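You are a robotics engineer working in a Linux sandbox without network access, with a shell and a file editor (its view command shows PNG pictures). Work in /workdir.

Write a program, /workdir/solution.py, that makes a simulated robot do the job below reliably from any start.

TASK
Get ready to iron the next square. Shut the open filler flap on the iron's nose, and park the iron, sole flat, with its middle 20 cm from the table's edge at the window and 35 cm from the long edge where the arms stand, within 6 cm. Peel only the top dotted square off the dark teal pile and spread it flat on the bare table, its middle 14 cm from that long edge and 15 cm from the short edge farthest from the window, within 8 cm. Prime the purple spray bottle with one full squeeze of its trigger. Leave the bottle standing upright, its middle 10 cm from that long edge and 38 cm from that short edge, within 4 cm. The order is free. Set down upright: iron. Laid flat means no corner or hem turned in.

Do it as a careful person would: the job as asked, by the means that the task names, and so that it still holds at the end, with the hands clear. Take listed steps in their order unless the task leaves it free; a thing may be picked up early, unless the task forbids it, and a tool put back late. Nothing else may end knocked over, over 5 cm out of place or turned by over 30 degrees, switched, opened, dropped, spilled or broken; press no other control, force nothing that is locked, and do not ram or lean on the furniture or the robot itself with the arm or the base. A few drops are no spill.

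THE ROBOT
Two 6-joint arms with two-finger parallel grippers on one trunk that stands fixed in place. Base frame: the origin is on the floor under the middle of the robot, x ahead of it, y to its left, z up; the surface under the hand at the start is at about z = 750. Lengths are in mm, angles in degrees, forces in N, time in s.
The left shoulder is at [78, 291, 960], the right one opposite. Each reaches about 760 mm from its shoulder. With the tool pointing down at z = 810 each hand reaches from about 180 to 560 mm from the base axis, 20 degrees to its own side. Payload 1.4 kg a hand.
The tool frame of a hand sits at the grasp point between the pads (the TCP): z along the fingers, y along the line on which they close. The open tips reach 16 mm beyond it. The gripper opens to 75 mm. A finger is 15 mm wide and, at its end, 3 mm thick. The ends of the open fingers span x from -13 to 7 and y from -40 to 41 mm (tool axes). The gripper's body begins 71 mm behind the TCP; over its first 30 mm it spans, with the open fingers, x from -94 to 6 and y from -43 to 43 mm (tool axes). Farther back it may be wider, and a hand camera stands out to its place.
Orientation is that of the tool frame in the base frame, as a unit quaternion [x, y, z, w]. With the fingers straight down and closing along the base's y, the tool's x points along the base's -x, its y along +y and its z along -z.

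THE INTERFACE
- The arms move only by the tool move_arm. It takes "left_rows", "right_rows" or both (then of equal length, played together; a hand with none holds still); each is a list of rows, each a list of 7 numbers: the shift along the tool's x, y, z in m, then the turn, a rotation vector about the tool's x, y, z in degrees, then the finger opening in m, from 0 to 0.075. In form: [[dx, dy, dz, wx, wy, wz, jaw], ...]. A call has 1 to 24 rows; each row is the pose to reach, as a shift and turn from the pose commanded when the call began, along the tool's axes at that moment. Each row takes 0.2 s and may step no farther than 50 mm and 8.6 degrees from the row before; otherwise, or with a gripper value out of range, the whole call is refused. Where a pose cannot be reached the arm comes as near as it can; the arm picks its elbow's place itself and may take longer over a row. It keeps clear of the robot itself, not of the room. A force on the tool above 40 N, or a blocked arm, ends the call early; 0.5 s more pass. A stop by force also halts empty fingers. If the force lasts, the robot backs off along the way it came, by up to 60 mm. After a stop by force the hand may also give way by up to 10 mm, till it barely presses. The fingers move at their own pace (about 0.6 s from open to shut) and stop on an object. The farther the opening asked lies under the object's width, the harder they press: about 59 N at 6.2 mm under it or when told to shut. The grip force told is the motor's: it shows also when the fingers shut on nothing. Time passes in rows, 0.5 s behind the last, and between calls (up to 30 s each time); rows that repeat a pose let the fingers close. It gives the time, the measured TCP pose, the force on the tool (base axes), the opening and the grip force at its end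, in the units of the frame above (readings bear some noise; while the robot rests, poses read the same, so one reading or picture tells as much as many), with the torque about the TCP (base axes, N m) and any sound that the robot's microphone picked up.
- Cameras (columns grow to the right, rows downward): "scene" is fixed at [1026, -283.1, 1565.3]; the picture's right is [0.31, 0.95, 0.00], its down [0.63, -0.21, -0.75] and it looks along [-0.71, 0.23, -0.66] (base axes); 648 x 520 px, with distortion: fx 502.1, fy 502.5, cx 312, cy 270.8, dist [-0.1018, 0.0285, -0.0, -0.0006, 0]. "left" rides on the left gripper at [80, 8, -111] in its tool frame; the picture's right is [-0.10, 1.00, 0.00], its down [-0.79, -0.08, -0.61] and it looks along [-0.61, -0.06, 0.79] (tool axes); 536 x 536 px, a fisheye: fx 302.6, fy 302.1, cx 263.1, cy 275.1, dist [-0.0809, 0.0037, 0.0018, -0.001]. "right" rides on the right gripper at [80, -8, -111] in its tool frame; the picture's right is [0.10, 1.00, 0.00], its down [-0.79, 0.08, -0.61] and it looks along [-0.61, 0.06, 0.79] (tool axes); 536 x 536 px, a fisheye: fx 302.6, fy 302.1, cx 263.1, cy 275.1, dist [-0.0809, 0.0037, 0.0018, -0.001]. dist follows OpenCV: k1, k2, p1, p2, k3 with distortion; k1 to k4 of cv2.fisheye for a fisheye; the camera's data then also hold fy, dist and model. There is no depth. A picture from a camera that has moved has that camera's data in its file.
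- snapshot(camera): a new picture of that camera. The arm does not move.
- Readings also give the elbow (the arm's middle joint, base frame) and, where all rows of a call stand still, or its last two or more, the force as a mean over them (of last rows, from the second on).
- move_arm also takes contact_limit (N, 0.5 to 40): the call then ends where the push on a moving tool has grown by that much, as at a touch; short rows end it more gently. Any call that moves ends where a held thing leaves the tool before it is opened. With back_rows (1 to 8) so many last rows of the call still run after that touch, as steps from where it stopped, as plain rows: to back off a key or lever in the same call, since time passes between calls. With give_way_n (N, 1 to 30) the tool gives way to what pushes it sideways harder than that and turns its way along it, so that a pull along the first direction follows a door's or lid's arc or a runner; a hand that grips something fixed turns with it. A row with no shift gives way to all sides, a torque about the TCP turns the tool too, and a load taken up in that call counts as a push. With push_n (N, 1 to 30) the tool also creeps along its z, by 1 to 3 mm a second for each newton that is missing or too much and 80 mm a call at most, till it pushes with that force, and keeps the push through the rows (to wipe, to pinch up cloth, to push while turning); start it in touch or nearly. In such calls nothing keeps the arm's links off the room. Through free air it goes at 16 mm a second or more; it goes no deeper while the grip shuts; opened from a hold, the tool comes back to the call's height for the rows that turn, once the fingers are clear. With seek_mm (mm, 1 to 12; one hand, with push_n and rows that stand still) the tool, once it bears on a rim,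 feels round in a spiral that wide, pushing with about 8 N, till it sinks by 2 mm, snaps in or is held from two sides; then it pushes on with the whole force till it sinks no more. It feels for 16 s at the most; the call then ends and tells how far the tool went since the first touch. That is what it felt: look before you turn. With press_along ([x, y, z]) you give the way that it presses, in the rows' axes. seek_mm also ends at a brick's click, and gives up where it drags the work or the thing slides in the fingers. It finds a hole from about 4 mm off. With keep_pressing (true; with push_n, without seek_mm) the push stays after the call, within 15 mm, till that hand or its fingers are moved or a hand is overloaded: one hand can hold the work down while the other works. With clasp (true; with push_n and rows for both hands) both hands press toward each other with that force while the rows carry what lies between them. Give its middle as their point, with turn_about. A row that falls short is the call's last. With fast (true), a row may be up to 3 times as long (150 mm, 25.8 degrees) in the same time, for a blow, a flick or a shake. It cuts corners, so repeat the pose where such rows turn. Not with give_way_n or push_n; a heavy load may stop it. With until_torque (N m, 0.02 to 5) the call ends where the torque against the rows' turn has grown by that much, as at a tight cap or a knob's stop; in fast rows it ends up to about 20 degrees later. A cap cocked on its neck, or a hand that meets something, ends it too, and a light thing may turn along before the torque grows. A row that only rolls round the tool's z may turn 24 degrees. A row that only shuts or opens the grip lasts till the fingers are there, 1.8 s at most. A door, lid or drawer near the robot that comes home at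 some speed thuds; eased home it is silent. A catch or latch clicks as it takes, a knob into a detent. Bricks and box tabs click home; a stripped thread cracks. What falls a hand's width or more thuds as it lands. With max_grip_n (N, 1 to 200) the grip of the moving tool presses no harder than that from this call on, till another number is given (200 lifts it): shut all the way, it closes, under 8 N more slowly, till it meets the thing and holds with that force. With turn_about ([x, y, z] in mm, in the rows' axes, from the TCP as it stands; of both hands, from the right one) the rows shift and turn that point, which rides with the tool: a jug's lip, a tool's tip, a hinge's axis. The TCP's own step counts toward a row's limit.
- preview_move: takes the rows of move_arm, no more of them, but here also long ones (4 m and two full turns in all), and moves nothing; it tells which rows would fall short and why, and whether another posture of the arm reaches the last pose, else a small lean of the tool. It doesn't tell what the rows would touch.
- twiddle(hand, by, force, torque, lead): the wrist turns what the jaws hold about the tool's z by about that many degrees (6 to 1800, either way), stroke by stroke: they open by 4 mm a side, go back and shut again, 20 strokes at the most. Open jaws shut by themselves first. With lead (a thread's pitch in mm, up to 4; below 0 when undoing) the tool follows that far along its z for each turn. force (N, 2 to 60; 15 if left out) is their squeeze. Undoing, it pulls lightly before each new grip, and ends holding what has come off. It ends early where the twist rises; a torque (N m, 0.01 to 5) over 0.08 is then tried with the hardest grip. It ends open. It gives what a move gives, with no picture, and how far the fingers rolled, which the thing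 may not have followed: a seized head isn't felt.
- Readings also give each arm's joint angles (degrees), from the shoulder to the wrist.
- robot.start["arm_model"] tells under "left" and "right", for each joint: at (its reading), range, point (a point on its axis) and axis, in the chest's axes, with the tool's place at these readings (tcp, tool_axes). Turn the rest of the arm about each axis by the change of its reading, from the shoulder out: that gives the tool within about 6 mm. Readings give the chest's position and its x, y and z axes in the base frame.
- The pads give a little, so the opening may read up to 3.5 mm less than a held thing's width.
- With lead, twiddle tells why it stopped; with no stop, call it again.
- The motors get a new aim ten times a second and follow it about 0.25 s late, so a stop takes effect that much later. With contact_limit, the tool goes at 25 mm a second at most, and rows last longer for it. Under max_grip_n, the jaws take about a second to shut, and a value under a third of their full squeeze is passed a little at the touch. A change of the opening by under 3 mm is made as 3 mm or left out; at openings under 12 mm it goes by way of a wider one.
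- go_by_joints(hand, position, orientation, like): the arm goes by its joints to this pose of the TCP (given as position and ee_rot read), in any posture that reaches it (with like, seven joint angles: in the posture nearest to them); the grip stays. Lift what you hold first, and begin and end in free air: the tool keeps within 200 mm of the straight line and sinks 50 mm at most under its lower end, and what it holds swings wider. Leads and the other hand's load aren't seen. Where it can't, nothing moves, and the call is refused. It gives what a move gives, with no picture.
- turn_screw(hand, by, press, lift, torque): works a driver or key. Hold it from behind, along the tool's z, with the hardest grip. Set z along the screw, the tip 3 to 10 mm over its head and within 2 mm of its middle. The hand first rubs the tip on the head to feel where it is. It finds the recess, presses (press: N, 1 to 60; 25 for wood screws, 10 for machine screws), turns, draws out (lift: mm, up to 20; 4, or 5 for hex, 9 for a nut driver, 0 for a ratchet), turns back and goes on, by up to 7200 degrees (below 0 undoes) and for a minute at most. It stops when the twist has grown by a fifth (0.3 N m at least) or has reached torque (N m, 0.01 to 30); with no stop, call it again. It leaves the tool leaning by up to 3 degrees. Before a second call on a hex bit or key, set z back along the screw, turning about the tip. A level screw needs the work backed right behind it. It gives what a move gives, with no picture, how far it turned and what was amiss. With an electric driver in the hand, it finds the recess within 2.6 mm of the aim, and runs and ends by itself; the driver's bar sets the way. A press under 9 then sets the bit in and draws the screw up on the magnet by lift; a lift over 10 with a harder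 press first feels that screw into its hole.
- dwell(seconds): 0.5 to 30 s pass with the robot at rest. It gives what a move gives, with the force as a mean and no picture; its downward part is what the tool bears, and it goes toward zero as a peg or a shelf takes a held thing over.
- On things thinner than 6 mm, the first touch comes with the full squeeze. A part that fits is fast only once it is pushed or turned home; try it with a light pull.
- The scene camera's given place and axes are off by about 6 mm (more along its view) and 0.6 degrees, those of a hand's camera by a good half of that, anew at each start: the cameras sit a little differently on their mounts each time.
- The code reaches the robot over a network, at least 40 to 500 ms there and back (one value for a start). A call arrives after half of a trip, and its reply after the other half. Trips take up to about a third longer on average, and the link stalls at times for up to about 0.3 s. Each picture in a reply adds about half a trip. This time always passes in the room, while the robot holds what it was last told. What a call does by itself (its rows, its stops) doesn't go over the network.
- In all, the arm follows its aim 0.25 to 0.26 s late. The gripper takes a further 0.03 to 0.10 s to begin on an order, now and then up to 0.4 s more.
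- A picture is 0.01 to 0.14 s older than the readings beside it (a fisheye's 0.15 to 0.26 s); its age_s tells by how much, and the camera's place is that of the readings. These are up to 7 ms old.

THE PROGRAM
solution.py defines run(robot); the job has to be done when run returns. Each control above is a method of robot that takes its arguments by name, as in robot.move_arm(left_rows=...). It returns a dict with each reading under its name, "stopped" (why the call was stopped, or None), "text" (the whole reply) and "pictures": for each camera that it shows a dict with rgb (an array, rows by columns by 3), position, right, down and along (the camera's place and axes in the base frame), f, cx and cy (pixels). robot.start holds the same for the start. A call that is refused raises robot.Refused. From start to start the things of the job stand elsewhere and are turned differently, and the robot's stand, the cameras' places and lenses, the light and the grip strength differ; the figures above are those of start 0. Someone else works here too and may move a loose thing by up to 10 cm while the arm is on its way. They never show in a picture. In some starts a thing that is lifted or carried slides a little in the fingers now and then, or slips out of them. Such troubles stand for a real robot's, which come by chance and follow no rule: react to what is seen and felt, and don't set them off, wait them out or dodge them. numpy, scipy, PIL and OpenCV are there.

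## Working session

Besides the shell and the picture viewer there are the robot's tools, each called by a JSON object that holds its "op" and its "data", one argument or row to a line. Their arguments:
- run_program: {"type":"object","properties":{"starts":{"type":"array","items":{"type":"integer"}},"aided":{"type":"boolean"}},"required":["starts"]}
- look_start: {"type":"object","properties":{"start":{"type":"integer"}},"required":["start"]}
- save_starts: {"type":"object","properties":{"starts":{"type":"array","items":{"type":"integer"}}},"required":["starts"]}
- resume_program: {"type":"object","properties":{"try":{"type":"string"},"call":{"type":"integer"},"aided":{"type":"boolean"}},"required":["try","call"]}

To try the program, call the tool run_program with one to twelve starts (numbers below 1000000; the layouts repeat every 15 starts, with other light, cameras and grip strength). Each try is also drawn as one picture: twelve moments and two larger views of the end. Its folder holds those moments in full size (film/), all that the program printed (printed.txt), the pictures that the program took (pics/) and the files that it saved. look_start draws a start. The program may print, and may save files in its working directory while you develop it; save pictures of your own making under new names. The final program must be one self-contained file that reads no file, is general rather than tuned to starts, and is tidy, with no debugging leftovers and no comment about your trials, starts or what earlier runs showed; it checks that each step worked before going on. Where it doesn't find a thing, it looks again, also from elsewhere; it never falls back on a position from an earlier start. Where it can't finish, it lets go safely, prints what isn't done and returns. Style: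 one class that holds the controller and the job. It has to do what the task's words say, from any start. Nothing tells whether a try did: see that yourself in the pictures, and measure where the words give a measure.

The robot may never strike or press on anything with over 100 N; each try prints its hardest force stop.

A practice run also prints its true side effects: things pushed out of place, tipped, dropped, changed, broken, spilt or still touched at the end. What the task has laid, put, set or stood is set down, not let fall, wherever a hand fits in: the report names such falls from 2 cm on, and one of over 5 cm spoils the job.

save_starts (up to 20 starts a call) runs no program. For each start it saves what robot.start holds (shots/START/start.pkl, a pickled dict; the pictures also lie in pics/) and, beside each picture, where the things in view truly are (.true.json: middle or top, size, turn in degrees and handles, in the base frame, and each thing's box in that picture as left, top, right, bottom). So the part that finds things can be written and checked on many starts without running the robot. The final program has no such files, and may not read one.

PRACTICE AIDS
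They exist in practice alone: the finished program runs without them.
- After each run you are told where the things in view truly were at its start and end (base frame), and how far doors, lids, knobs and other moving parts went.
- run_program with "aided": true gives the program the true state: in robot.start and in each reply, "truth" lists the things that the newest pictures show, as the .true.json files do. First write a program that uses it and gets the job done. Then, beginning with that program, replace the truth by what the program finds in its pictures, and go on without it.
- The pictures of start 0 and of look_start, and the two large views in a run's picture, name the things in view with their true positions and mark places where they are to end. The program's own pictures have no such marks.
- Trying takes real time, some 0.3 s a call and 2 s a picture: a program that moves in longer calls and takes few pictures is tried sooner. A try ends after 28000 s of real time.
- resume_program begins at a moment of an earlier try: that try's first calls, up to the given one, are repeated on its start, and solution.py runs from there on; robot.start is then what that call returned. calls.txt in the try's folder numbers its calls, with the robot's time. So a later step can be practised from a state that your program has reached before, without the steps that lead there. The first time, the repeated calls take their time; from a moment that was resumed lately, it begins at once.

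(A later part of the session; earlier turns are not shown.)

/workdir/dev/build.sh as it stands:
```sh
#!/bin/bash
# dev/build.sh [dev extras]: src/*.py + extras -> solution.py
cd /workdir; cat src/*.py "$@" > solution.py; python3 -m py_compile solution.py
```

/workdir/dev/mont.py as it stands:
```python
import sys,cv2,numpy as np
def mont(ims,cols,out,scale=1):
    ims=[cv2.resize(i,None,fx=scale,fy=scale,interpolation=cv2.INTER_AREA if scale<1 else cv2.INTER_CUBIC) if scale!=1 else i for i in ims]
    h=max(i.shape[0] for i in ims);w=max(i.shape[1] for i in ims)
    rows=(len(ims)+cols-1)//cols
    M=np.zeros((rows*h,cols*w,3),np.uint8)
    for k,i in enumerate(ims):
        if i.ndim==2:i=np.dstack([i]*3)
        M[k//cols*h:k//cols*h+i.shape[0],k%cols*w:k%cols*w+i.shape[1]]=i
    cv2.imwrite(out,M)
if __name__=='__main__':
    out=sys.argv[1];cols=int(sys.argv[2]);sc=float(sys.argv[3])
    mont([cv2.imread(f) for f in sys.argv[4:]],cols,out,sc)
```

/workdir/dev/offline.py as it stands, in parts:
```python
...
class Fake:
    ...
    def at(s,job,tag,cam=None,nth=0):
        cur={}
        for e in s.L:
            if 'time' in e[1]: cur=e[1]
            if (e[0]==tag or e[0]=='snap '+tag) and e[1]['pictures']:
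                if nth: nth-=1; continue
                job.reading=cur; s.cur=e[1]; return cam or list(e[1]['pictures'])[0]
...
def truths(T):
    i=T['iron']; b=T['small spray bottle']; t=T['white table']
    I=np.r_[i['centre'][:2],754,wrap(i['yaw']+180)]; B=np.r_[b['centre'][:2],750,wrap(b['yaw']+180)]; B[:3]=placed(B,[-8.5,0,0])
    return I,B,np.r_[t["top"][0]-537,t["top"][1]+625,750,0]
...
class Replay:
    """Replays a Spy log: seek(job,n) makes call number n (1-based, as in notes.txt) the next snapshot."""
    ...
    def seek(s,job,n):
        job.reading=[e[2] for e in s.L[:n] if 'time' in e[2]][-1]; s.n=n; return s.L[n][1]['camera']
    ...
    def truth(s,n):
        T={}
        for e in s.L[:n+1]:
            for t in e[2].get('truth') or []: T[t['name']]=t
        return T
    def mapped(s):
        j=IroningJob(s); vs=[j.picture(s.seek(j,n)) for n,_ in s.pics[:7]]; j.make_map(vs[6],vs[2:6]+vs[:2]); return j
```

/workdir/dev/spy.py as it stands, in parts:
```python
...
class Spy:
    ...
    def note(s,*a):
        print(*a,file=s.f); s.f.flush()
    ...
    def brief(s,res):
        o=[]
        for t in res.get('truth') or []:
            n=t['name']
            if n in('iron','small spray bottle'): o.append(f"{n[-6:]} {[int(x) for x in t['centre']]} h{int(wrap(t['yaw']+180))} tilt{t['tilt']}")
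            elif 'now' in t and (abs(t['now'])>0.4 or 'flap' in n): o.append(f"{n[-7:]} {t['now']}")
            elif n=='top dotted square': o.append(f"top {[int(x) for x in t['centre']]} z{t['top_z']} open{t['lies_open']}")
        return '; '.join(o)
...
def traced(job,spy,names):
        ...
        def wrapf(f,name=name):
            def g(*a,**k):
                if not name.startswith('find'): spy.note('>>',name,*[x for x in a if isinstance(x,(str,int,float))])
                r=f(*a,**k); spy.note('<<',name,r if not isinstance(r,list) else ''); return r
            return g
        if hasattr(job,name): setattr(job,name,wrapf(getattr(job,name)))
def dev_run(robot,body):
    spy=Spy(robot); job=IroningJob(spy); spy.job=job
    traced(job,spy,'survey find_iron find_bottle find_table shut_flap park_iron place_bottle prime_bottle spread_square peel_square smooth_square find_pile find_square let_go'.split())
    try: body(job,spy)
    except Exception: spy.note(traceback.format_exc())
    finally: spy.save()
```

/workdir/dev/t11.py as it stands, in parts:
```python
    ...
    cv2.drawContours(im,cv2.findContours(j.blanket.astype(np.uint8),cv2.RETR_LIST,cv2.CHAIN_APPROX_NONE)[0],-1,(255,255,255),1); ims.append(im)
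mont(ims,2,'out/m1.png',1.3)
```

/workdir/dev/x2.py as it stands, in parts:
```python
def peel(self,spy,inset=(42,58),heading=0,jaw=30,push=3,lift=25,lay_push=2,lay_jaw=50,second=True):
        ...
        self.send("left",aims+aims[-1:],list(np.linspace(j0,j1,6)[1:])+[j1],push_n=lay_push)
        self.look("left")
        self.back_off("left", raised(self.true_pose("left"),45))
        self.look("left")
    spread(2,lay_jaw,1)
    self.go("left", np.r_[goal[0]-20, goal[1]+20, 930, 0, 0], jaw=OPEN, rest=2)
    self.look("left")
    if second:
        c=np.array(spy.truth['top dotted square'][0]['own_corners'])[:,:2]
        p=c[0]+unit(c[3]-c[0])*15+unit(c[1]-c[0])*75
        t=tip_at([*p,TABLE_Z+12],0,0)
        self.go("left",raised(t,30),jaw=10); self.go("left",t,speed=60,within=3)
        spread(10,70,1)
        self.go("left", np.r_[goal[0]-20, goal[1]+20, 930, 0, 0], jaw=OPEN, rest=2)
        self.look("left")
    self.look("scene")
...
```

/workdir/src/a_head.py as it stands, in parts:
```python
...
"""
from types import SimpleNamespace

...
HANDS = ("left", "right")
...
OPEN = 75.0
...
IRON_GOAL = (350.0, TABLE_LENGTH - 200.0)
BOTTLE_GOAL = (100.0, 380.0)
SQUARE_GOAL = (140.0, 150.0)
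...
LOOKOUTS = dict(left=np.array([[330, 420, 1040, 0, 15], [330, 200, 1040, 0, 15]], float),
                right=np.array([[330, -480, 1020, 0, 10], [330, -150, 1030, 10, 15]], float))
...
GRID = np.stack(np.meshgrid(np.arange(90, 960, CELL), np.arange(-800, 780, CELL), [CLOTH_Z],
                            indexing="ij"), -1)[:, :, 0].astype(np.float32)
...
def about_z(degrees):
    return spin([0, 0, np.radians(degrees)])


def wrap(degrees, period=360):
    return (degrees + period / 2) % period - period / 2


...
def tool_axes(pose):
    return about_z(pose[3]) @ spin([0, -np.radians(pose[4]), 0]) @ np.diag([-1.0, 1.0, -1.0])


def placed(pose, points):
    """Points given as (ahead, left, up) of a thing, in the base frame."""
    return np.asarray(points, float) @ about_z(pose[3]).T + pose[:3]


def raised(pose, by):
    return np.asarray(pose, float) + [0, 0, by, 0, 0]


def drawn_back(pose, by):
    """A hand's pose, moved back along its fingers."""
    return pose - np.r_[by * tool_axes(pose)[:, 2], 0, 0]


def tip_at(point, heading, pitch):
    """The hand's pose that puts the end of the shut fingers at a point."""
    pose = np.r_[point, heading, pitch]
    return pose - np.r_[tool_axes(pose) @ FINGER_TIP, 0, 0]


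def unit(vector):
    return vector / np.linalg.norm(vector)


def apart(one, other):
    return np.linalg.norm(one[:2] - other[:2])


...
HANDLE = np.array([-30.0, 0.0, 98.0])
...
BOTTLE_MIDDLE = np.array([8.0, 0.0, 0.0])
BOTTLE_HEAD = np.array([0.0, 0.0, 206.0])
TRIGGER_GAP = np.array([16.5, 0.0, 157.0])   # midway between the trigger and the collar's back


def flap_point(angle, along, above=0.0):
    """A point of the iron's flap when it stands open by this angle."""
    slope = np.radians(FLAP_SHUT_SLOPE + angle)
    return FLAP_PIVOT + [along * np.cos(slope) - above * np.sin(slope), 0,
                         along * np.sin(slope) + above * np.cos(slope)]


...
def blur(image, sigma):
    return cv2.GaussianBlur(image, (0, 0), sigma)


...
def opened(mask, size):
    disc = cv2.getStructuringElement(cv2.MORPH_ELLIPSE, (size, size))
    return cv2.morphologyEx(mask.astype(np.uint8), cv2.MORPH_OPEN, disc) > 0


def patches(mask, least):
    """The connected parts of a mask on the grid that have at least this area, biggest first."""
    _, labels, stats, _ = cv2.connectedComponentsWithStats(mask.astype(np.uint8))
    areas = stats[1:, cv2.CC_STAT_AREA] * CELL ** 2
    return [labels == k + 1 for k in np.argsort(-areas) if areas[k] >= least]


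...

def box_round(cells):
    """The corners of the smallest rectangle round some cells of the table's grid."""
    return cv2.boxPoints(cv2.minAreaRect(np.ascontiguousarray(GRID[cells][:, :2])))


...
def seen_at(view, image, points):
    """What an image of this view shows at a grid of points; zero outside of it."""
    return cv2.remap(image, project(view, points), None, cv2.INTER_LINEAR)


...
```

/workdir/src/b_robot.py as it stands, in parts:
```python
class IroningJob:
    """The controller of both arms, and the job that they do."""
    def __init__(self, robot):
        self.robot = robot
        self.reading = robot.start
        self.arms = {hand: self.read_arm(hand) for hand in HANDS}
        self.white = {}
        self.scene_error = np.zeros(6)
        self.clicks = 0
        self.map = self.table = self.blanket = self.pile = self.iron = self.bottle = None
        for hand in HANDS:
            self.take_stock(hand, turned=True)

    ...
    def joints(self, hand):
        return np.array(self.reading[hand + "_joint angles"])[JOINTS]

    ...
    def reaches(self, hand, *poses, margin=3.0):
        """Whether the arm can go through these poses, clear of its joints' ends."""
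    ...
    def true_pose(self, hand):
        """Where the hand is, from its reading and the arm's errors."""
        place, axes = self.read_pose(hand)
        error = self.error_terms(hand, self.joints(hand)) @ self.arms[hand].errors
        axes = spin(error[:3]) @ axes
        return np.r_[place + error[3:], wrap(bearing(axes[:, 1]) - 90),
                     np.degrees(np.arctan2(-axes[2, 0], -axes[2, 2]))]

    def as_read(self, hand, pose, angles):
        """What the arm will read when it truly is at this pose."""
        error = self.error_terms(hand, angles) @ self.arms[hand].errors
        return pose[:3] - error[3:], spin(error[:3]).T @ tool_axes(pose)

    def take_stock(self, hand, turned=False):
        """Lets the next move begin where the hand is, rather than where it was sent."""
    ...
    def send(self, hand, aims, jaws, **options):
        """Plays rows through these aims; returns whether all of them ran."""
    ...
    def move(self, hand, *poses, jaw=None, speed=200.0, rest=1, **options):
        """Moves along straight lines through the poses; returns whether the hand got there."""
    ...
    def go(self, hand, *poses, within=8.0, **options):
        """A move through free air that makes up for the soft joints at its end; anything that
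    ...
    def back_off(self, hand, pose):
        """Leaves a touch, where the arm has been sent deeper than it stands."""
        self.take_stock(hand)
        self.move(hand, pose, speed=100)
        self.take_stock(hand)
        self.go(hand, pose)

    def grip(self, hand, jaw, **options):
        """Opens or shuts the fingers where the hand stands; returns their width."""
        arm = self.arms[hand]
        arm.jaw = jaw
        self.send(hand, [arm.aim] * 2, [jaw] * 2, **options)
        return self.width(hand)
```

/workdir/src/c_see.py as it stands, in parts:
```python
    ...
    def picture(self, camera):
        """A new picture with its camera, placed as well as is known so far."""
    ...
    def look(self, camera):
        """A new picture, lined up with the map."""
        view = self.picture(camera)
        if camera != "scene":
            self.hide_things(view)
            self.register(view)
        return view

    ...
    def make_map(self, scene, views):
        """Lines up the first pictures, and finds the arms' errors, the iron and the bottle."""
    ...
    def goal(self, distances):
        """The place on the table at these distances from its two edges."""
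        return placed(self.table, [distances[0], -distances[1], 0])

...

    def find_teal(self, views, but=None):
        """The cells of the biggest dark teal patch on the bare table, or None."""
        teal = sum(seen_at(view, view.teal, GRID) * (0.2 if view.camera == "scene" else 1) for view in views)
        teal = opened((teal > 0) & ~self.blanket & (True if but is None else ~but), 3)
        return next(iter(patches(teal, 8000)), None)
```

```bash
cd /workdir; for s in 1 4; do echo == $s; sed -n '/>> park_iron/,/<< park_iron/p' runs/007_start$s/notes.txt | sed 's/; top.*//' | cut -c1-190; done;  sed -n '/>> place_bottle/,/<< place_bottle/p;/>> prime_bottle/,/<< prime_bottle/p' runs/007_start1/notes.txt | sed 's/er flap.*open1.0//' | cut -c1-190
```

```text
== 1
>> park_iron
#43 t67 r n6 [ 349.1 -214.3  929.5   26.2   21. ] miss [-0.  1.  3. -0.  1.] F [-3. -0. -0.] w 75.1 0  
#44 pic right er flap -0.0; iron [371, -202, 813] h25 tilt1
<< find_iron [ 373.2 -202.7  753.    24.9]
#45 t69 r n2 [ 348.4 -214.2  929.7   25.2   21. ] miss [2. 1. 4. 0. 1.] F [ 2. -1.  1.] w 75.1 0  
#46 t70 r n2 [ 345.5 -215.4  929.2   25.1   20.1] miss [2. 1. 7. 0. 1.] F [-2. -1.  1.] w 75.1 0  
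#47 t71 r n2 [ 343.9 -216.2  925.8   24.7   19.6] miss [-0.  0.  7.  0.  1.] F [1. 0. 1.] w 75.1 0  
#48 t73 r n7 [ 345.6 -215.3  858.    24.7   20.5] miss [-0.  0.  7. -0.  1.] F [ 0. -0.  1.] w 75.1 0  
#49 t74 r n2 [ 346.2 -215.3  850.6   24.7   20.1] miss [-0.  0.  7. -0.  1.] F [1. 1. 1.] w 75.1 0  
#50 t75 r n2 [ 345.9 -214.8  850.    24.9   20.2] miss [-1.  1.  6. -0.  1.] F [-2. -0.  2.] w 35.3 55  
#51 t77 r n4 [ 329.1 -220.   855.3   24.7   15.7] miss [-17.  -5. -18.  -0.  -4.] F [ -0.  -0. -12.] w 35.3 55  
#52 t78 r n3 [ 340.3 -217.7  867.8   24.7   18.2] miss [-23.  -7. -23.  -0.  -6.] F [  2.   1. -12.] w 35.3 55  
#53 t82 r n14 [ 335.1 -386.8  873.2    0.3   18.7] miss [-25.   6. -18.  -0.  -6.] F [-2.  0. -9.] w 35.3 55  
#54 t83 r n2 [ 339.9 -396.1  871.7    0.6   19.5] miss [-28.   6. -19.  -0.  -6.] F [ -4.   2. -11.] w 35.3 56  
#55 t87 r n18 [ 572.4 -402.4  853.     0.6   18.4] miss [-26.   0. -37.  -0.  -7.] F [-19.   3. -11.] w 35.3 55  
#56 t88 r n3 [ 572.8 -397.4  857.7    0.3   18.2] miss [-27.  -0. -53.  -1.  -9.] F [  8.  -3. -10.] w 35.3 55  
#57 t91 r n11 [ 569.4 -397.6  850.6    0.3   19.7] miss [-4. -1.  8. -0. -0.] F [-0.  0.  1.] w 35.3 55  
#58 t92 r n2 [ 571.2 -397.9  848.5    0.3   20.3] miss [-2. -1.  6. -0.  0.] F [ 2. -0.  1.] w 75.1 0  
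#59 t94 r n7 [ 572.7 -397.9  933.7    0.2   20.9] miss [-1. -1.  8. -0.  1.] F [-12.   3.  -3.] w 75.1 0  
#60 pic right er flap -0.0; iron [596, -397, 811] h0 tilt0
<< find_iron [ 598.7 -394.8  753.     0.5]
<< park_iron True
== 4
>> park_iron
#45 t72 r n8 [ 376.2 -225.7  932.4   81.4   15.9] miss [-1. -0.  6. -0.  1.] F [-4. -1. -1.] w 74.5 0  
#46 pic right er flap -0.0; iron [384, -207, 813] h79 tilt1
<< find_iron [ 380.2 -203.4  753.    80.1]
#47 t74 r n2 [ 376.6 -230.5  932.3   80.1   15.8] miss [2. 2. 6. 0. 1.] F [1. 0. 1.] w 74.5 0  
#48 t75 r n2 [ 375.1 -233.8  926.7   79.9   15.1] miss [ 2.  2.  7. -0.  1.] F [-0.  1.  1.] w 74.5 0  
#49 t77 r n7 [ 376.9 -232.4  860.8   79.9   15.4] miss [ 2.  1. 10. -0.  0.] F [0. 0. 1.] w 74.5 0  
#50 t78 r n2 [ 376.  -232.3  851.1   80.    15.4] miss [ 3.  1. 10. -0.  1.] F [-1.  1.  1.] w 74.5 0  
#51 t79 r n2 [ 374.2 -232.5  849.5   80.    15.2] miss [ 1.  1.  8. -0.  1.] F [-0. -0.  1.] w 35.0 52  
#52 t81 r n4 [ 359.7 -236.2  857.9   79.8   13.7] miss [-15.  -3. -15.  -0.  -1.] F [ -2.  -1. -11.] w 35.0 51  
#53 t82 r n3 [ 378.4 -235.9  874.2   79.7   14.4] miss [-12.  -6. -14.  -1.  -2.] F [ -5.  -0. -10.] w 35.0 51  
#54 t87 r n20 [ 354.5 -484.4  872.8    0.4   13.2] miss [-11.   8. -15.   0.  -3.] F [ -4.   2. -10.] w 35.0 51  
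#55 t88 r n2 [ 352.3 -498.2  873.3   -0.6   14.8] miss [ -9.   6. -15.  -1.  -3.] F [ 1. -1. -8.] w 35.0 51  
#56 t91 r n13 [ 508.7 -500.7  860.6   -0.4   13.6] miss [-14.   4. -28.  -0.  -5.] F [ -9.   4. -11.] w 35.0 51  
#57 t92 r n2 [ 508.8 -498.6  864.3   -0.2   13.5] miss [-18.   1. -36.  -1.  -6.] F [-14.   4. -13.] w 35.0 50  
#58 t94 r n9 [ 508.3 -496.4  850.1   -0.2   14. ] miss [-4. -0.  7. -0. -1.] F [ 6. -2.  2.] w 35.0 51  
#59 t96 r n2 [ 513.2 -496.4  849.6   -0.    15.3] miss [ 1. -0.  7. -0.  0.] F [ 3. -2.  2.] w 75.0 0  
#60 t98 r n7 [ 513.8 -496.6  934.5   -0.1   15.9] miss [ 2. -1.  9. -0.  1.] F [-4.  3. -2.] w 75.0 0  
#61 t99 r n2 [ 512.1 -495.2  928.4   -0.    15.1] miss [ 2.  0. 11. -0.  1.] F [-5.  2. -1.] w 75.0 0  
#62 pic right er flap -0.0; iron [537, -500, 811] h-1 tilt0
<< find_iron [ 536.1 -494.8  753.    -0.4]
<< park_iron True
>> place_bottle
#14 t24 l n8 [ 412.8  213.9 1018.9    6.3   10.3] miss [-2. -1.  3. -1.  0.] F [-6.  2. -3.] w 75.1 0  
#15 pic left ; bottle [407, 211, 862] h-171 tilt0
<< find_bottle [ 415.   212.2  750.  -171.2]
#16 t26 l n2 [ 414.   213.1 1018.5    8.    10.1] miss [-1.  1.  3. -1.  0.] F [-4.  2. -3.] w 75.1 0  
#17 t27 l n6 [415.9 212.8 953.6   8.1   9.2] miss [ 1.  1. -2. -1. -1.] F [ 5. -1.  0.] w 75.1 0  
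#18 t28 l n2 [414.8 212.7 955.9   8.9  10.3] miss [ 1.  1. -3. -1. -1.] F [5. 1. 1.] w 75.1 0  
#19 t30 l n2 [414.5 212.3 955.9   8.9  10.3] miss [ 0.  1. -3. -1. -1.] F [ 4. -1.  2.] w 23.8 55  
#20 t31 l n2 [410.4 213.2 959.    8.7   8.2] miss [ -5.   1. -11.  -0.  -2.] F [-5.  1. -7.] w 23.8 55  
#21 t32 l n2 [416.5 212.1 967.3   8.7   9.6] miss [ -3.   1. -14.  -0.  -2.] F [-0.  1. -6.] w 23.8 55  
#22 t34 l n7 [359.3 268.8 970.8  -7.8   9.4] miss [ -1.  -0. -10.  -0.  -2.] F [ 3. -1. -4.] w 23.8 55  
#23 t35 l n2 [355.  269.3 969.9  -7.8   9.9] miss [ -1.  -1. -10.  -1.  -2.] F [ 4. -1. -3.] w 23.8 55  
#24 t37 l n6 [353.9 269.1 955.4  -7.9   9.8] miss [-2. -1.  7. -0. -0.] F [-1. -1.  5.] w 23.8 55  
#25 t39 l n2 [354.  268.5 955.7  -8.    9.8] miss [-2. -2.  8. -1. -0.] F [-0. -0.  0.] w 74.5 0  
#26 t41 l n6 [ 355.3  268.4 1017.4   -8.    10. ] miss [-0. -2.  1. -1.  0.] F [-4.  0. -2.] w 74.5 0  
#27 pic left ; bottle [345, 270, 862] h172 tilt0
<< find_bottle None
#28 t43 l n4 [ 333.3  196.3 1038.1   -0.9   14.8] miss [ 3. -4. -2. -1. -0.] F [ 2. -1.  0.] w 74.5 0  
#29 pic left ; bottle [345, 270, 862] h172 tilt0
#30 pic scene ; bottle [345, 270, 862] h172 tilt0
<< find_bottle [353.3 269.1 750.  171.5]
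<< place_bottle True
>> prime_bottle
#61 t100 r n20 [322.1 170.5 960.9  80.6  45.8] miss [ 0. -1. 11. -1.  1.] F [ 1. -0.  2.] w 75.1 0  
#62 t101 r n3 [321.4 170.7 948.1  81.8  44.9] miss [-0. -1.  9. -1.  1.] F [-1. -0.  1.] w 75.1 0  
#63 pic right ; bottle [345, 270, 862] h172 tilt0
<< find_bottle [353.2 271.2 750.  170.9]
#64 t104 r n8 [331.7 225.3 920.3  80.5  85.8] miss [ 2. -2.  9. -0.  1.] F [-1. -4.  1.] w 75.1 0  
#65 t105 r n2 [328.3 227.3 907.2  80.8  84.7] miss [ 1. -2.  5. -1.  1.] F [-4. -6.  3.] w 75.1 0  
#66 t106 r n2 [328.6 228.4 908.7  80.9  84.8] miss [ 0. -2.  3. -1.  0.] F [-2. -3.  1.] w 75.1 0  
#67 t107 r n2 [329.1 228.  909.4  81.2  85. ] miss [-0. -1.  1. -0.  0.] F [-1. -2. -0.] w 75.1 0  
#68 t109 r n7 [338.  270.2 917.7  80.9  85.9] miss [ 1. -2. 11.  0.  1.] F [-2. -5.  2.] w 75.1 0  
#69 t111 r n3 [337.9 271.4 905.2  80.4  84.8] miss [ 3. -2.  9. -0.  1.] F [-2. -6.  1.] w 75.1 0  
#70 t112 r n2 [336.9 271.6 905.4  80.4  84.8] miss [ 3. -2.  7. -1.  0.] F [-0. -3.  1.] w 75.1 0  
#71 pic right ; bottle [345, 271, 863] h174 tilt1
#72 t114 r n2 [338.8 271.1 903.9  80.2  84.6] miss [ 5. -3.  5. -1.  0.] F [-2. -4.  1.] w 51.7 54  heard: click
#73 pic right ; trigger 20.0; bottle [338, 271, 863] h175 tilt1
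#74 t116 r n2 [335.1 272.4 904.3  80.8  84.5] miss [ 1. -1.  6. -1.  0.] F [-2. -4.  1.] w 74.7 0  
#75 t118 r n8 [324.6 199.3 909.5  80.7  84.4] miss [-0.  1. -4. -0. -1.] F [2. 2. 0.] w 74.7 0  
#76 t120 r n7 [319.8 171.7 956.9  80.3  46.1] miss [-1. -2.  7. -1.  1.] F [-5. -9. -2.] w 74.7 0  
#77 pic right ; bottle [340, 269, 862] h177 tilt0
<< find_bottle [348.5 270.8 750.  175. ]
<< prime_bottle True
```

```bash
cd /workdir; cat > dev/t13.py <<'E'
from offline import *
def grain_of(cells):
    gx,gy=np.gradient(blur(cells.astype(np.float32),2)); g=gx+1j*gy
    return np.degrees(np.angle((g**4/(np.abs(g)**2+1e-9)).sum()))/4
ims=[]
for run in sys.argv[1:]:
    r=Replay(run); j=r.mapped(); I,B,Tb=truths(r.T)
    n=[n for n,c in r.pics if c=='scene'][-1]; T=r.truth(n); j.iron=j.bottle=None
    v=j.look(r.seek(j,n))
    teal=opened((seen_at(v,v.teal,GRID)>0)&~j.blanket,3); parts=patches(teal,15000); goal=j.goal(SQUARE_GOAL)
    cells=min(parts,key=lambda c:apart(GRID[c].mean(0),goal)); h=grain_of(cells); L=((GRID[cells]-goal)@about_z(h))[:,:2]; lo,hi=L.min(0),L.max(0)
    gaps=[np.linalg.norm(L-[a,b],axis=1).min() for a in(lo[0],hi[0]) for b in(lo[1],hi[1])]
    t=T['top dotted square']
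    print(run,[int(p.sum()*9) for p in parts],'h',round(h),'size',hi-lo,'gaps',np.round(gaps),'fill',round(cells.sum()*9/np.prod(hi-lo+3),2),'ctr err',GRID[cells].mean(0)[:2]-t['centre'][:2],t['lies_open'],t['top_z'])
    im=seen_at(v,v.rgb,GRID)[...,::-1].copy(); im=cv2.resize(im,None,fx=2,fy=2); cv2.drawContours(im,[c*2 for c in cv2.findContours(cells.astype(np.uint8),cv2.RETR_LIST,cv2.CHAIN_APPROX_NONE)[0]],-1,(0,0,255),1); ims.append(im[0:460,540:1000])
mont(ims,4,'out/m1.png',0.8)
E
python3 dev/t13.py 007_start0 007_start1 007_start13 007_start9 007_start3 008_start0 008_start1 008_start3 008_start13 008_start9 008_start4
```

```text
007_start0 [56970, 45621] h 8 size [242.2 205. ] gaps [18. 19.  9.  5.] fill 0.89 ctr err [ 9.  -1.2] 0.98 763.0
007_start1 [57258, 27171] h 4 size [225.9 195. ] gaps [42. 33.  4. 41.] fill 0.6 ctr err [ 28.1 -11. ] 0.73 777.0
007_start13 [56619, 43839] h -5 size [238.7 206. ] gaps [23. 25.  7.  8.] fill 0.87 ctr err [ 1.5 -2. ] 0.94 772.0
007_start9 [56772, 38070] h 4 size [233.5 204.4] gaps [59. 26. 23.  5.] fill 0.78 ctr err [13.3  3. ] 0.81 780.0
007_start3 [59517] h 8 size [260.  238.3] gaps [16. 27.  6. 19.] fill 0.94 ctr err [4.8 7.3] 1.0 770.0
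008_start0 [57006, 48429] h -10 size [249.8 205.1] gaps [18.  3.  7.  6.] fill 0.92 ctr err [ 5.4 -0.1] 1.0 761.0
008_start1 [57258, 48636] h -11 size [249.1 205.3] gaps [13.  7.  6.  5.] fill 0.93 ctr err [-1.  0.] 1.0 756.0
008_start3 [58365, 47421] h -12 size [252.3 209. ] gaps [20. 23. 10.  3.] fill 0.88 ctr err [0.4 9.9] 1.0 758.0
008_start13 [56655, 47331] h -13 size [248.8 203.7] gaps [19.  8.  5.  5.] fill 0.91 ctr err [-0.8  0.5] 1.0 757.0
008_start9 [56295, 49914] h -12 size [255.  210.4] gaps [22. 12.  5.  8.] fill 0.91 ctr err [ 3.7 -3.5] 1.0 761.0
008_start4 [57789] h 1 size [252.6 237.2] gaps [13. 20.  6. 21.] fill 0.94 ctr err [-4.7  4.2] 1.0 761.0
```

View /workdir/out/m1.png

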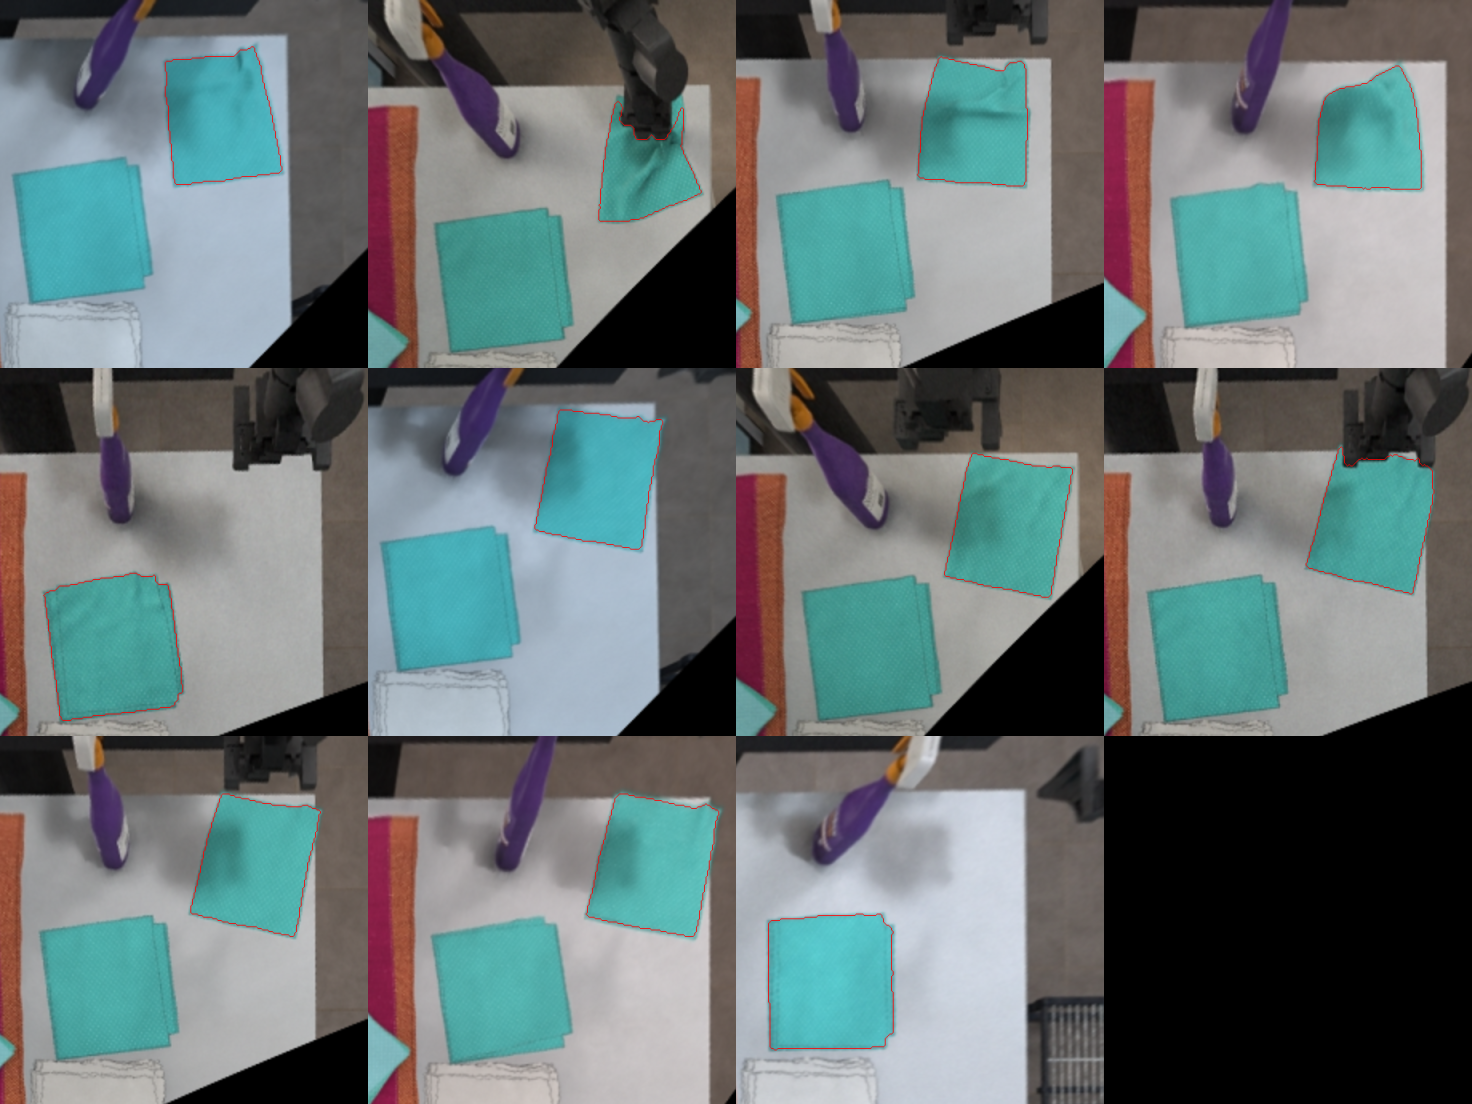

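```bash
cd /workdir; cp -r src dev/src_v1; python3 - <<'E'
import re
p='src/a_head.py'; s=open(p).read()
s=s.replace('''def box_round(cells):
    """The corners of the smallest rectangle round some cells of the table's grid."""
    return cv2.boxPoints(cv2.minAreaRect(np.ascontiguousarray(GRID[cells][:, :2])))
''','''def edge_heading(cells):
    """The heading, within 45 degrees of zero, along and across which a patch's edges run."""
    along, across = np.gradient(blur(cells.astype(np.float32), 2))
    slope = along + 1j * across
    return np.angle((slope ** 4 / (np.abs(slope) ** 2 + 1e-9)).sum(), deg=True) / 4
''')
s=s.replace('''TRIGGER_GAP = np.array([16.5, 0.0, 157.0])   # midway between the trigger and the collar's back
''','''TRIGGER_GAP = np.array([16.5, 0.0, 157.0])   # midway between the trigger and the collar's back

SQUARE_HALF = np.array([125.0, 110.0, 0.0])
PINCH_INSET = np.array([38.0, 56.0, 0.0])    # from a corner: near enough for it to stay flat
CORNERS = np.array([(-1, 1, 0), (-1, -1, 0), (1, 1, 0), (1, -1, 0)])
''')
open(p,'w').write(s)

p='src/b_robot.py'; s=open(p).read()
s=s.replace("self.map = self.table = self.blanket = self.pile = self.iron = self.bottle = None",
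"self.map = self.table = self.blanket = None\n        self.iron = self.bottle = self.square = self.cloths = None")
open(p,'w').write(s)

p='src/c_see.py'; s=open(p).read()
i=s.index('    def find_teal')
s=s[:i]+'''    def find_square(self, views):
        """The pose of the top square, or None. Of the dark teal patches on the bare table it is
        the one nearest its goal; on the pile, or partly so, its edges nearest the goal tell it."""
        teal = sum(seen_at(view, view.teal, GRID) * (1 if view.camera == "scene" else 2) for view in views)
        goal = self.goal(SQUARE_GOAL)
        self.cloths = sorted(patches(opened((teal > 0) & ~self.blanket, 3), 15000),
                             key=lambda cells: apart(GRID[cells].mean(0), goal))
        if not self.cloths:
            return None
        frame = np.r_[goal, edge_heading(self.cloths[0])]
        cells = (GRID[self.cloths[0]] - goal) @ about_z(frame[3]) * [1, 1, 0]
        low, high = np.percentile(cells, (0.5, 99.5), axis=0)
        half = np.minimum((high - low) / 2, SQUARE_HALF)
        return np.r_[placed(frame, np.where(low + high > 0, low + half, high - half)), frame[3]]
'''
open(p,'w').write(s)
E
cat > src/d_job.py <<'E'

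    # ------------------------------------------------------------ getting about

    def travel(self, hand, pose, clear=1015.0):
        """Goes to a pose, crossing the table no lower than a clear height."""
        ends = (self.arms[hand].pose, pose)
        way = [self.within_reach(hand, np.r_[end[:2], clear, end[3], max(end[4], 25)])
               for end in ends if end[2] < clear - 10]
        self.go(hand, *way, pose, rest=2)

    def within_reach(self, hand, pose):
        """The pose, drawn toward the shoulder as far as the arm needs."""
        inward = self.arms[hand].points[0] - pose[:3]
        nearer = (pose + by * np.r_[unit(inward[:2]), 0, 0, 0] for by in range(0, 200, 15))
        return next((near for near in nearer if self.reaches(hand, near)), pose)

    def wait_aside(self, hand):
        if np.linalg.norm(self.arms[hand].pose - LOOKOUTS[hand][0]) > 30:
            self.travel(hand, LOOKOUTS[hand][0])

    def first_in_reach(self, hand, ways):
        """The first of these lists of poses that the arm can go through."""
        for way in ways:
            if self.reaches(hand, *way):
                return way
        raise RuntimeError(f"out of the {hand} hand's reach")

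    def survey(self):
        first = [self.picture(hand) for hand in HANDS]
        views = []
        for hand in HANDS:
            self.go(hand, raised(self.arms[hand].pose, 30) + [0, 0, 0, 0, 12])
            for pose in LOOKOUTS[hand][::-1]:
                self.go(hand, pose, rest=2)
                views.append(self.picture(hand))
        self.make_map(self.picture("scene"), views + first)
        for hand in HANDS:
            self.take_stock(hand)
        return True

    def locate(self, thing, hand):
        """Looks for a thing from where the hand is, then from elsewhere; returns whether it was
        where it was last seen."""
        find, before = getattr(self, "find_" + thing), getattr(self, thing)
        pose = find([self.look(hand), self.look("scene")])
        for lookout in LOOKOUTS[hand]:
            if pose is None:
                self.travel(hand, lookout)
                pose, before = find([self.look(hand), self.look("scene")]), None
        if pose is None:
            raise RuntimeError(f"the {thing} is not to be seen")
        setattr(self, thing, pose)
        return before is not None and apart(pose, before) < 15 and abs(wrap(pose[3] - before[3])) < 10

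    def close_in(self, thing, hand, plan, clear):
        """Hovers at the first pose of a plan till a look from there finds the thing unmoved;
        returns the plan for where it stands."""
        if getattr(self, thing) is None:
            self.locate(thing, hand)
        for _ in range(4):
            self.travel(hand, plan()[0], clear)
            if self.locate(thing, hand):
                return plan()
        raise RuntimeError(f"the {thing} does not stay put")

    def carry(self, hand, widths, hover, grasp, *way):
        """Grasps a thing, carries it low along a way, sets it down at its end and lets go. Where
        the way is cut short, the thing is set down there."""
        def holding():
            return widths[0] < self.width(hand) < widths[1]

        *way, down, off = way
        self.go(hand, hover, within=3)
        self.go(hand, grasp, speed=60, within=2)
        self.grip(hand, 0)
        stops = [way[0]] * 2 + [stop for one, other in zip(way, way[1:]) for stop in
                                np.linspace(one, other, 2 + int(apart(one, other) / 90))[1:]] + [way[-1]]
        sag = np.zeros(5)
        for stop in stops:
            if not (holding() and self.move(hand, stop + sag, speed=70)):
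                self.take_stock(hand)
                down = np.r_[self.arms[hand].pose[:2], grasp[2], self.arms[hand].pose[3:]]
                off = drawn_back(down, 75)
                break
            sag = self.arms[hand].pose - self.true_pose(hand)
        if holding():
            self.move(hand, raised(down, -8), speed=40)
        self.grip(hand, OPEN)
        self.go(hand, off, speed=80)

    # ------------------------------------------------------------ the iron

    def flap_plan(self):
        spot = flap_point(0, 40)
        return self.first_in_reach("right", (
            [tip_at(placed(self.iron, [spot[0], 0, height]), self.iron[3], pitch) for height in (180, 94)]
            for pitch in range(0, 41, 5)))

    def shut_flap(self):
        """Folds the flap down with the fingertips and presses it till its catch clicks."""
        hover, level = self.close_in("iron", "right", self.flap_plan, 940)
        clicks = self.clicks
        self.go("right", hover, jaw=10, within=4)
        self.go("right", raised(level, 15), speed=60, within=3)
        self.move("right", level)
        along = (self.arms["right"].sent.T @ about_z(self.iron[3]) @ [-0.31, 0, -0.95]).tolist()
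        for force in (6, 9, 13, 18, 24, 30):
            if self.clicks == clicks and self.true_pose("right")[2] > level[2] - 40:
                self.move("right", rest=10, push_n=force, press_along=along)
        self.back_off("right", hover)
        self.grip("right", OPEN)
        return self.clicks > clicks

    def iron_plan(self):
        parked = np.r_[self.goal(IRON_GOAL)[:2], self.iron[2], self.table[3]]
        corner = np.r_[min(self.iron[0], parked[0] - 60), parked[1:]]
        stops = [(self.iron, 75), (self.iron, 0), (self.iron, 20), (corner, 20), (parked, 20), (parked, 0),
                 (parked, 75)]
        return self.first_in_reach("right", (
            [np.r_[placed(iron, HANDLE + [0, 0, lift]), iron[3], pitch] for iron, lift in stops]
            for pitch in range(10, 41, 5)))

    def iron_parked(self):
        return self.iron is not None and apart(self.iron, self.goal(IRON_GOAL)) < 32

    def park_iron(self):
        if not self.iron_parked():
            self.carry("right", (24, 44), *self.close_in("iron", "right", self.iron_plan, 940))
            self.locate("iron", "right")
        return self.iron_parked()

    # ------------------------------------------------------------ the bottle

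    def bottle_plan(self):
        def ways():
            for pitch in (10, 20, 30, 40):
                for heading in sorted((wrap(self.bottle[3] + 35 + turn) - 35 for turn in (0, 180)), key=abs):
                    nozzle = self.table[3] - 8 + wrap(self.bottle[3] - heading)
                    stood = np.r_[placed(np.r_[self.goal(BOTTLE_GOAL), nozzle], -BOTTLE_MIDDLE), nozzle]
                    grasp = np.r_[placed(self.bottle, BOTTLE_HEAD), heading, pitch]
                    down = np.r_[placed(stood, BOTTLE_HEAD), self.table[3] - 8, pitch]
                    yield [raised(grasp, 60), grasp, raised(grasp, 14), raised(down, 14), down, raised(down, 60)]
        return self.first_in_reach("left", ways())

    def bottle_placed(self):
        """Whether the bottle stands at its place, side on to the right hand."""
        return (self.bottle is not None and abs(wrap(self.bottle[3] - self.table[3] + 8, 180)) < 20
                and apart(placed(self.bottle, BOTTLE_MIDDLE), self.goal(BOTTLE_GOAL)) < 21)

    def place_bottle(self):
        if not self.bottle_placed():
            self.carry("left", (18, 30), *self.close_in("bottle", "left", self.bottle_plan, 1015))
            self.locate("bottle", "left")
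        return self.bottle_placed()

    def squeeze_plan(self):
        if self.iron is None or apart(self.iron, self.bottle) < 450 or not self.bottle_placed():
            raise RuntimeError("there is no clear way to the trigger")
        heading = wrap(self.bottle[3] + 20, 180) + 70
        squeezes = [drawn_back(np.r_[placed(self.bottle, TRIGGER_GAP), heading, pitch], 2) for pitch in (85, 78)]
        return self.first_in_reach("right", (
            [np.r_[drawn_back(pose, 100)[:2], 950, heading, 45], drawn_back(pose, 45), pose] for pose in squeezes))

    def prime_bottle(self):
        """Squeezes the trigger against the collar, from the side, while the bottle stands."""
        view, before, squeeze = self.close_in("bottle", "right", self.squeeze_plan, 960)
        clicks = self.clicks
        self.go("right", drawn_back(before, 30), before, within=2)
        self.go("right", squeeze, speed=40, within=2)
        width = self.grip("right", 0)
        self.grip("right", OPEN)
        self.go("right", drawn_back(before, 30), speed=60)
        self.go("right", view)
        return self.clicks > clicks or 48 < width < 53

    # ------------------------------------------------------------ the square

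    def corner_gaps(self):
        """How far the cloth stays from each corner that it would have if it lay flat."""
        cells = GRID[self.cloths[0]][:, :2]
        corners = placed(self.square, CORNERS * (SQUARE_HALF - 10))[:, :2]
        return np.linalg.norm(cells - corners[:, None], axis=-1).min(1)

    def square_placed(self):
        return len(self.cloths) > 1 and apart(self.square, self.goal(SQUARE_GOAL)) < 50

    def square_spread(self):
        area, pile = self.cloths[0].sum(), max(cells.sum() for cells in self.cloths)
        return self.square_placed() and area > 0.75 * pile and self.corner_gaps().max() < 22

    def square_plan(self, aside=0.0):
        """Pinches near the corner that leads the way to the goal, or that is drawn in, and trails
        the square low, so that the table pulls it flat. The cloth runs a little ahead of the hand."""
        if self.square_placed():
            gaps = self.corner_gaps()
            corner, gap = CORNERS[np.argmax(gaps)], gaps.max()
            shift = gap * unit(about_z(self.square[3]) @ corner)
            spot = placed(self.square, corner * (SQUARE_HALF - PINCH_INSET)) - shift
        else:
            shift = self.goal(np.add(SQUARE_GOAL, (10, -18))) - self.square[:3]
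            corner = np.where(shift @ about_z(self.square[3]) > 0, 1, -1)
            shift *= max(0.5, 1 - 25 / np.linalg.norm(shift))
            spot = placed(self.square, corner * (SQUARE_HALF - PINCH_INSET - [aside, 0, 0]))
        step = shift * min(25 / np.linalg.norm(shift), 0.2)
        stops = [(spot + [0, 70, 0], 110), (spot, 50), (spot, 14), (spot + step, 30),
                 (spot + shift - 3 * step, 24), (spot + shift - step, 8), (spot + shift, 4)]
        way = self.first_in_reach("left", (
            [tip_at(point + [0, 0, height], self.table[3] - 20, pitch) for point, height in stops]
            for pitch in sorted(range(-20, 31, 5), key=abs)))
        return way + [corner[1]]

    def pinch(self, touch, jaw):
        """Gathers the cloth under a light touch; returns whether just one layer is held."""
        self.go("left", touch, jaw=jaw, speed=80, within=3)
        self.move("left", rest=6, push_n=3)
        self.move("left", jaw=0, rest=6, push_n=3)
        held = self.reading["left_grasp_force"] > 6 and 0.4 < self.width("left") < 2.3
        if not held:
            self.grip("left", jaw)
        self.back_off("left", raised(touch, 22))
        return held

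    def smooth_out(self, side):
        """Opens the pinch on the table: one finger holds the cloth, the other strokes its pleat
        out toward the hem at that side."""
        self.move("left", rest=4, push_n=2)
        self.take_stock("left")
        arm, jaws = self.arms["left"], [10, 20, 30, 40, 50, 50]
        outward = np.r_[side * tool_axes(arm.pose)[:, 1], 0, 0]
        arm.jaw = jaws[-1]
        self.send("left", [self.as_read("left", arm.pose + outward * jaw / 2, self.joints("left"))
                           for jaw in jaws], jaws, push_n=2)
        self.back_off("left", raised(self.true_pose("left"), 45))

    def spread_square(self):
        self.wait_aside("left")
        self.locate("square", "left")
        for aside, jaw in ((0, 30), (-12, 34), (10, 26), (-6, 40), (5, 32), (0, 22)):
            if self.square_spread():
                break
            plan = partial(self.square_plan, aside)
            _, hover, touch, *way, low, last, side = self.close_in("square", "left", plan, 870)
            self.go("left", hover, jaw=jaw)
            if self.pinch(touch, jaw):
                for pose in way:
                    self.go("left", pose, speed=100, within=5)
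                self.go("left", low, speed=60, within=4)
                self.move("left", self.arms["left"].pose + last - low, speed=40)
                self.smooth_out(side)
                self.wait_aside("left")
                self.locate("square", "left")
        return self.square_spread()

    # ------------------------------------------------------------ the job

    def let_go(self, hand):
        """Opens the fingers and draws them back from whatever they are at."""
        self.take_stock(hand)
        self.grip(hand, OPEN)
        if self.arms[hand].pose[2] < 1000:
            self.move(hand, drawn_back(self.arms[hand].pose, 70), speed=80)
            self.take_stock(hand)

    def attempt(self, hand, step, tries=3):
        """Repeats a step, with the other hand out of the way, till it is seen to have worked."""
        for _ in range(tries):
            try:
                for other in set(HANDS) - {hand}:
                    self.wait_aside(other)
                if step():
                    return True
            except (RuntimeError, self.robot.Refused) as trouble:
                print(f"{step.__name__}: {trouble}")
                for either in HANDS:
                    self.let_go(either)
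        return False

    def look_round(self):
        """Takes the hands away and looks where the iron and the bottle stand now."""
        for hand, thing in (("right", "iron"), ("left", "bottle")):
            self.wait_aside(hand)
        for hand, thing in (("right", "iron"), ("left", "bottle")):
            self.locate(thing, hand)
        return True

    def run(self):
        try:
            self.survey()
        except (RuntimeError, self.robot.Refused) as trouble:
            print(f"Nothing is done, as the table could not be looked over: {trouble}")
            return
        shut = primed = spread = False
        for _ in range(3):
            self.attempt("left", self.place_bottle)
            shut = shut or self.attempt("right", self.shut_flap)
            self.attempt("right", self.park_iron)
            primed = primed or self.attempt("right", self.prime_bottle)
            spread = spread or self.attempt("left", self.spread_square, tries=1)
            self.attempt("left", self.look_round)
            done = {"shut the flap": shut, "park the iron": self.iron_parked(), "prime the bottle": primed,
                    "place the bottle": self.bottle_placed(), "spread the square": spread}
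            if all(done.values()):
                return
        print("Not done:", ", ".join(step for step in done if not done[step]))


def run(robot):
    IroningJob(robot).run()
E
sed -i 's/^from types import SimpleNamespace/from functools import partial\nfrom types import SimpleNamespace/' src/a_head.py
cat > dev/x3.py <<'E'
def run(robot):
    dev_run(robot,lambda j,spy:j.run())
E
python3 - <<'E'
p='/workdir/dev/spy.py'; s=open(p).read()
s=s.replace("""                r=f(*a,**k); spy.note('<<',name,r if not isinstance(r,list) else ''); return r
            return g""","""                try: r=f(*a,**k)
                except Exception as e: spy.note('!!',name,repr(e)); raise
                spy.note('<<',name,r if not isinstance(r,list) else '',*([[int(c.sum()*9) for c in job.cloths]] if name=='find_square' else [job.corner_gaps()] if name=='square_spread' else [])); return r
            g.__name__=name
            return g""")
s=s.replace("spread_square peel_square smooth_square find_pile find_square let_go","spread_square pinch smooth_out square_spread look_round find_square let_go")
open(p,'w').write(s)
E
dev/build.sh dev/spy.py dev/x3.py
cat > dev/t14.py <<'E'
from offline import *
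for run in sys.argv[1:]:
    r=Replay(run); j=r.mapped(); sc=[n for n,c in r.pics if c=='scene']
    for n in (sc[1],sc[-1]):
        m=[k for k,c in r.pics if k<n and c=='left'][-1]; t=r.truth(n)['top dotted square']; j.iron=j.bottle=None
        vs=[j.look(r.seek(j,k)) for k in (m,n)]; j.square=j.find_square(vs)
        print(run,n,j.square,'err',j.square[:2]-t['centre'][:2],[int(c.sum()*9) for c in j.cloths],j.corner_gaps(),j.square_placed(),j.square_spread(),t['lies_open'])
        try: P=j.square_plan(); print('    spot',P[2][:2]-t['own_corners'][0][:2],P[2],'end',P[-2][:2]-j.goal(SQUARE_GOAL)[:2],P[-1])
        except RuntimeError as e: print(e)
E
python3 dev/t14.py 008_start0 008_start1 008_start3 008_start4 007_start9 007_start13
```

```text
008_start0 30 [519.8 171.7 750.    6.9] err [ 3.8 14.7] [57123] [ 8.5  0.8 10.8  1.6] False False 1.0
    spot [ 51.7 -30.2] [429.7 213.8 780.  -19.5   0. ] end [-63.9  41.2] 1
008_start0 67 [295.5 443.2 750.  -10.3] err [4.5 0.2] [49104, 56979] [0.9 3.9 1.2 1. ] True True 1.0
    spot [  18.3 -154.2] [206.3 406.8 780.  -19.5   0. ] end [-95.5   4. ] -1
008_start1 31 [613.7 269.5 750.    6.4] err [-2.3 12.5] [49185] [50.7  0.6  5.6  1.5] False False 1.0
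    spot [ 44.7 -31. ] [522.7 313.  780.2 -19.5   5. ] end [-64.7  42.7] 1
008_start1 72 [382.  522.1 750.  -11.4] err [-3.   0.1] [49095, 57276] [1.1 4.2 1.6 1.7] True True 1.0
    spot [  10.4 -158.3] [292.4 487.7 780.  -19.5   0. ] end [-96.7 -16. ] -1
008_start3 30 [615.  231.5 750.    4.9] err [-1.  24.5] [51894] [0.6 1.6 4.  0.4] False False 1.0
    spot [ 48.6 -17.1] [526.6 276.9 780.  -19.5   0. ] end [-61.9  45. ] 1
008_start3 70 [370.4 514.2 750.  -12.8] err [-6.6  8.2] [48861, 58365] [15.3  5.9  0.8  1.4] False False 1.0
    spot [ 167.1 -181.8] [446.1 441.2 780.  -19.5   0. ] end [ 74.8 -37.5] -1
008_start4 31 [557.5 172.3 750.    6. ] err [-8.5 15.3] [55872] [5.3 0.6 6.9 1.3] False False 1.0
    spot [ 40.2 -28.1] [468.2 215.9 780.  -20.    0. ] end [-63.   42.7] 1
008_start4 73 [552.1 192.6 750.    1. ] err [-3.9 10.6] [57087] [8.3 1.  7.8 0.6] False False 1.0
    spot [ 38. -38.] [467. 244. 780. -20.   0.] end [-58.2  51. ] 1
007_start9 30 [566.  269.2 750.    6.3] err [ 0.  11.2] [53766] [44.5  0.7  8.2  1.9] False False 1.0
    spot [ 48.5 -31.7] [476.5 312.3 780.  -20.5   0. ] end [-63.3  41.9] 1
007_start9 110 [335.3 500.9 750.    4.5] err [ 4.3 -5.1] [38646, 56907] [21.4 54.   2.9 19.8] True False 0.81
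    spot [ 89.6 -81.7] [290.6 480.3 780.  -20.5   0. ] end [-86.8 -63.8] -1
007_start13 31 [561.2 221.1 750.    5.7] err [-4.8 14.1] [53748] [7.1 1.4 7.  1.5] False False 1.0
    spot [ 44.1 -28.8] [472.1 265.2 780.  -20.5   0. ] end [-62.7  43. ] 1
007_start13 113 [317.7 459.4 750.   -5.6] err [-4.3 -0.6] [44208, 56511] [17.1 17.   4.   2.5] True True 0.94
    spot [ 45.1 -41.7] [250.1 507.3 780.  -20.5   0. ] end [-96.8  65.5] 1
```

```bash
cd /workdir; cat > dev/t15.py <<'E'
from offline import *
ims=[]
for run in sys.argv[1:]:
    r=Replay(run); j=r.mapped(); n=[n for n,c in r.pics if c=='scene'][1]
    m=[k for k,c in r.pics if k<n and c=='left'][-1]; j.iron=j.bottle=None
    for k in (m,n):
        v=j.look(r.seek(j,k)); ims.append(seen_at(v,v.rgb,GRID)[:,230:500,::-1].copy()); ims.append(np.uint8(127+127*seen_at(v,v.teal,GRID))[:,230:500])
mont(ims,4,'out/m1.png',1.2)
E
python3 dev/t15.py 008_start1 008_start3
```

```text
(no output)
```

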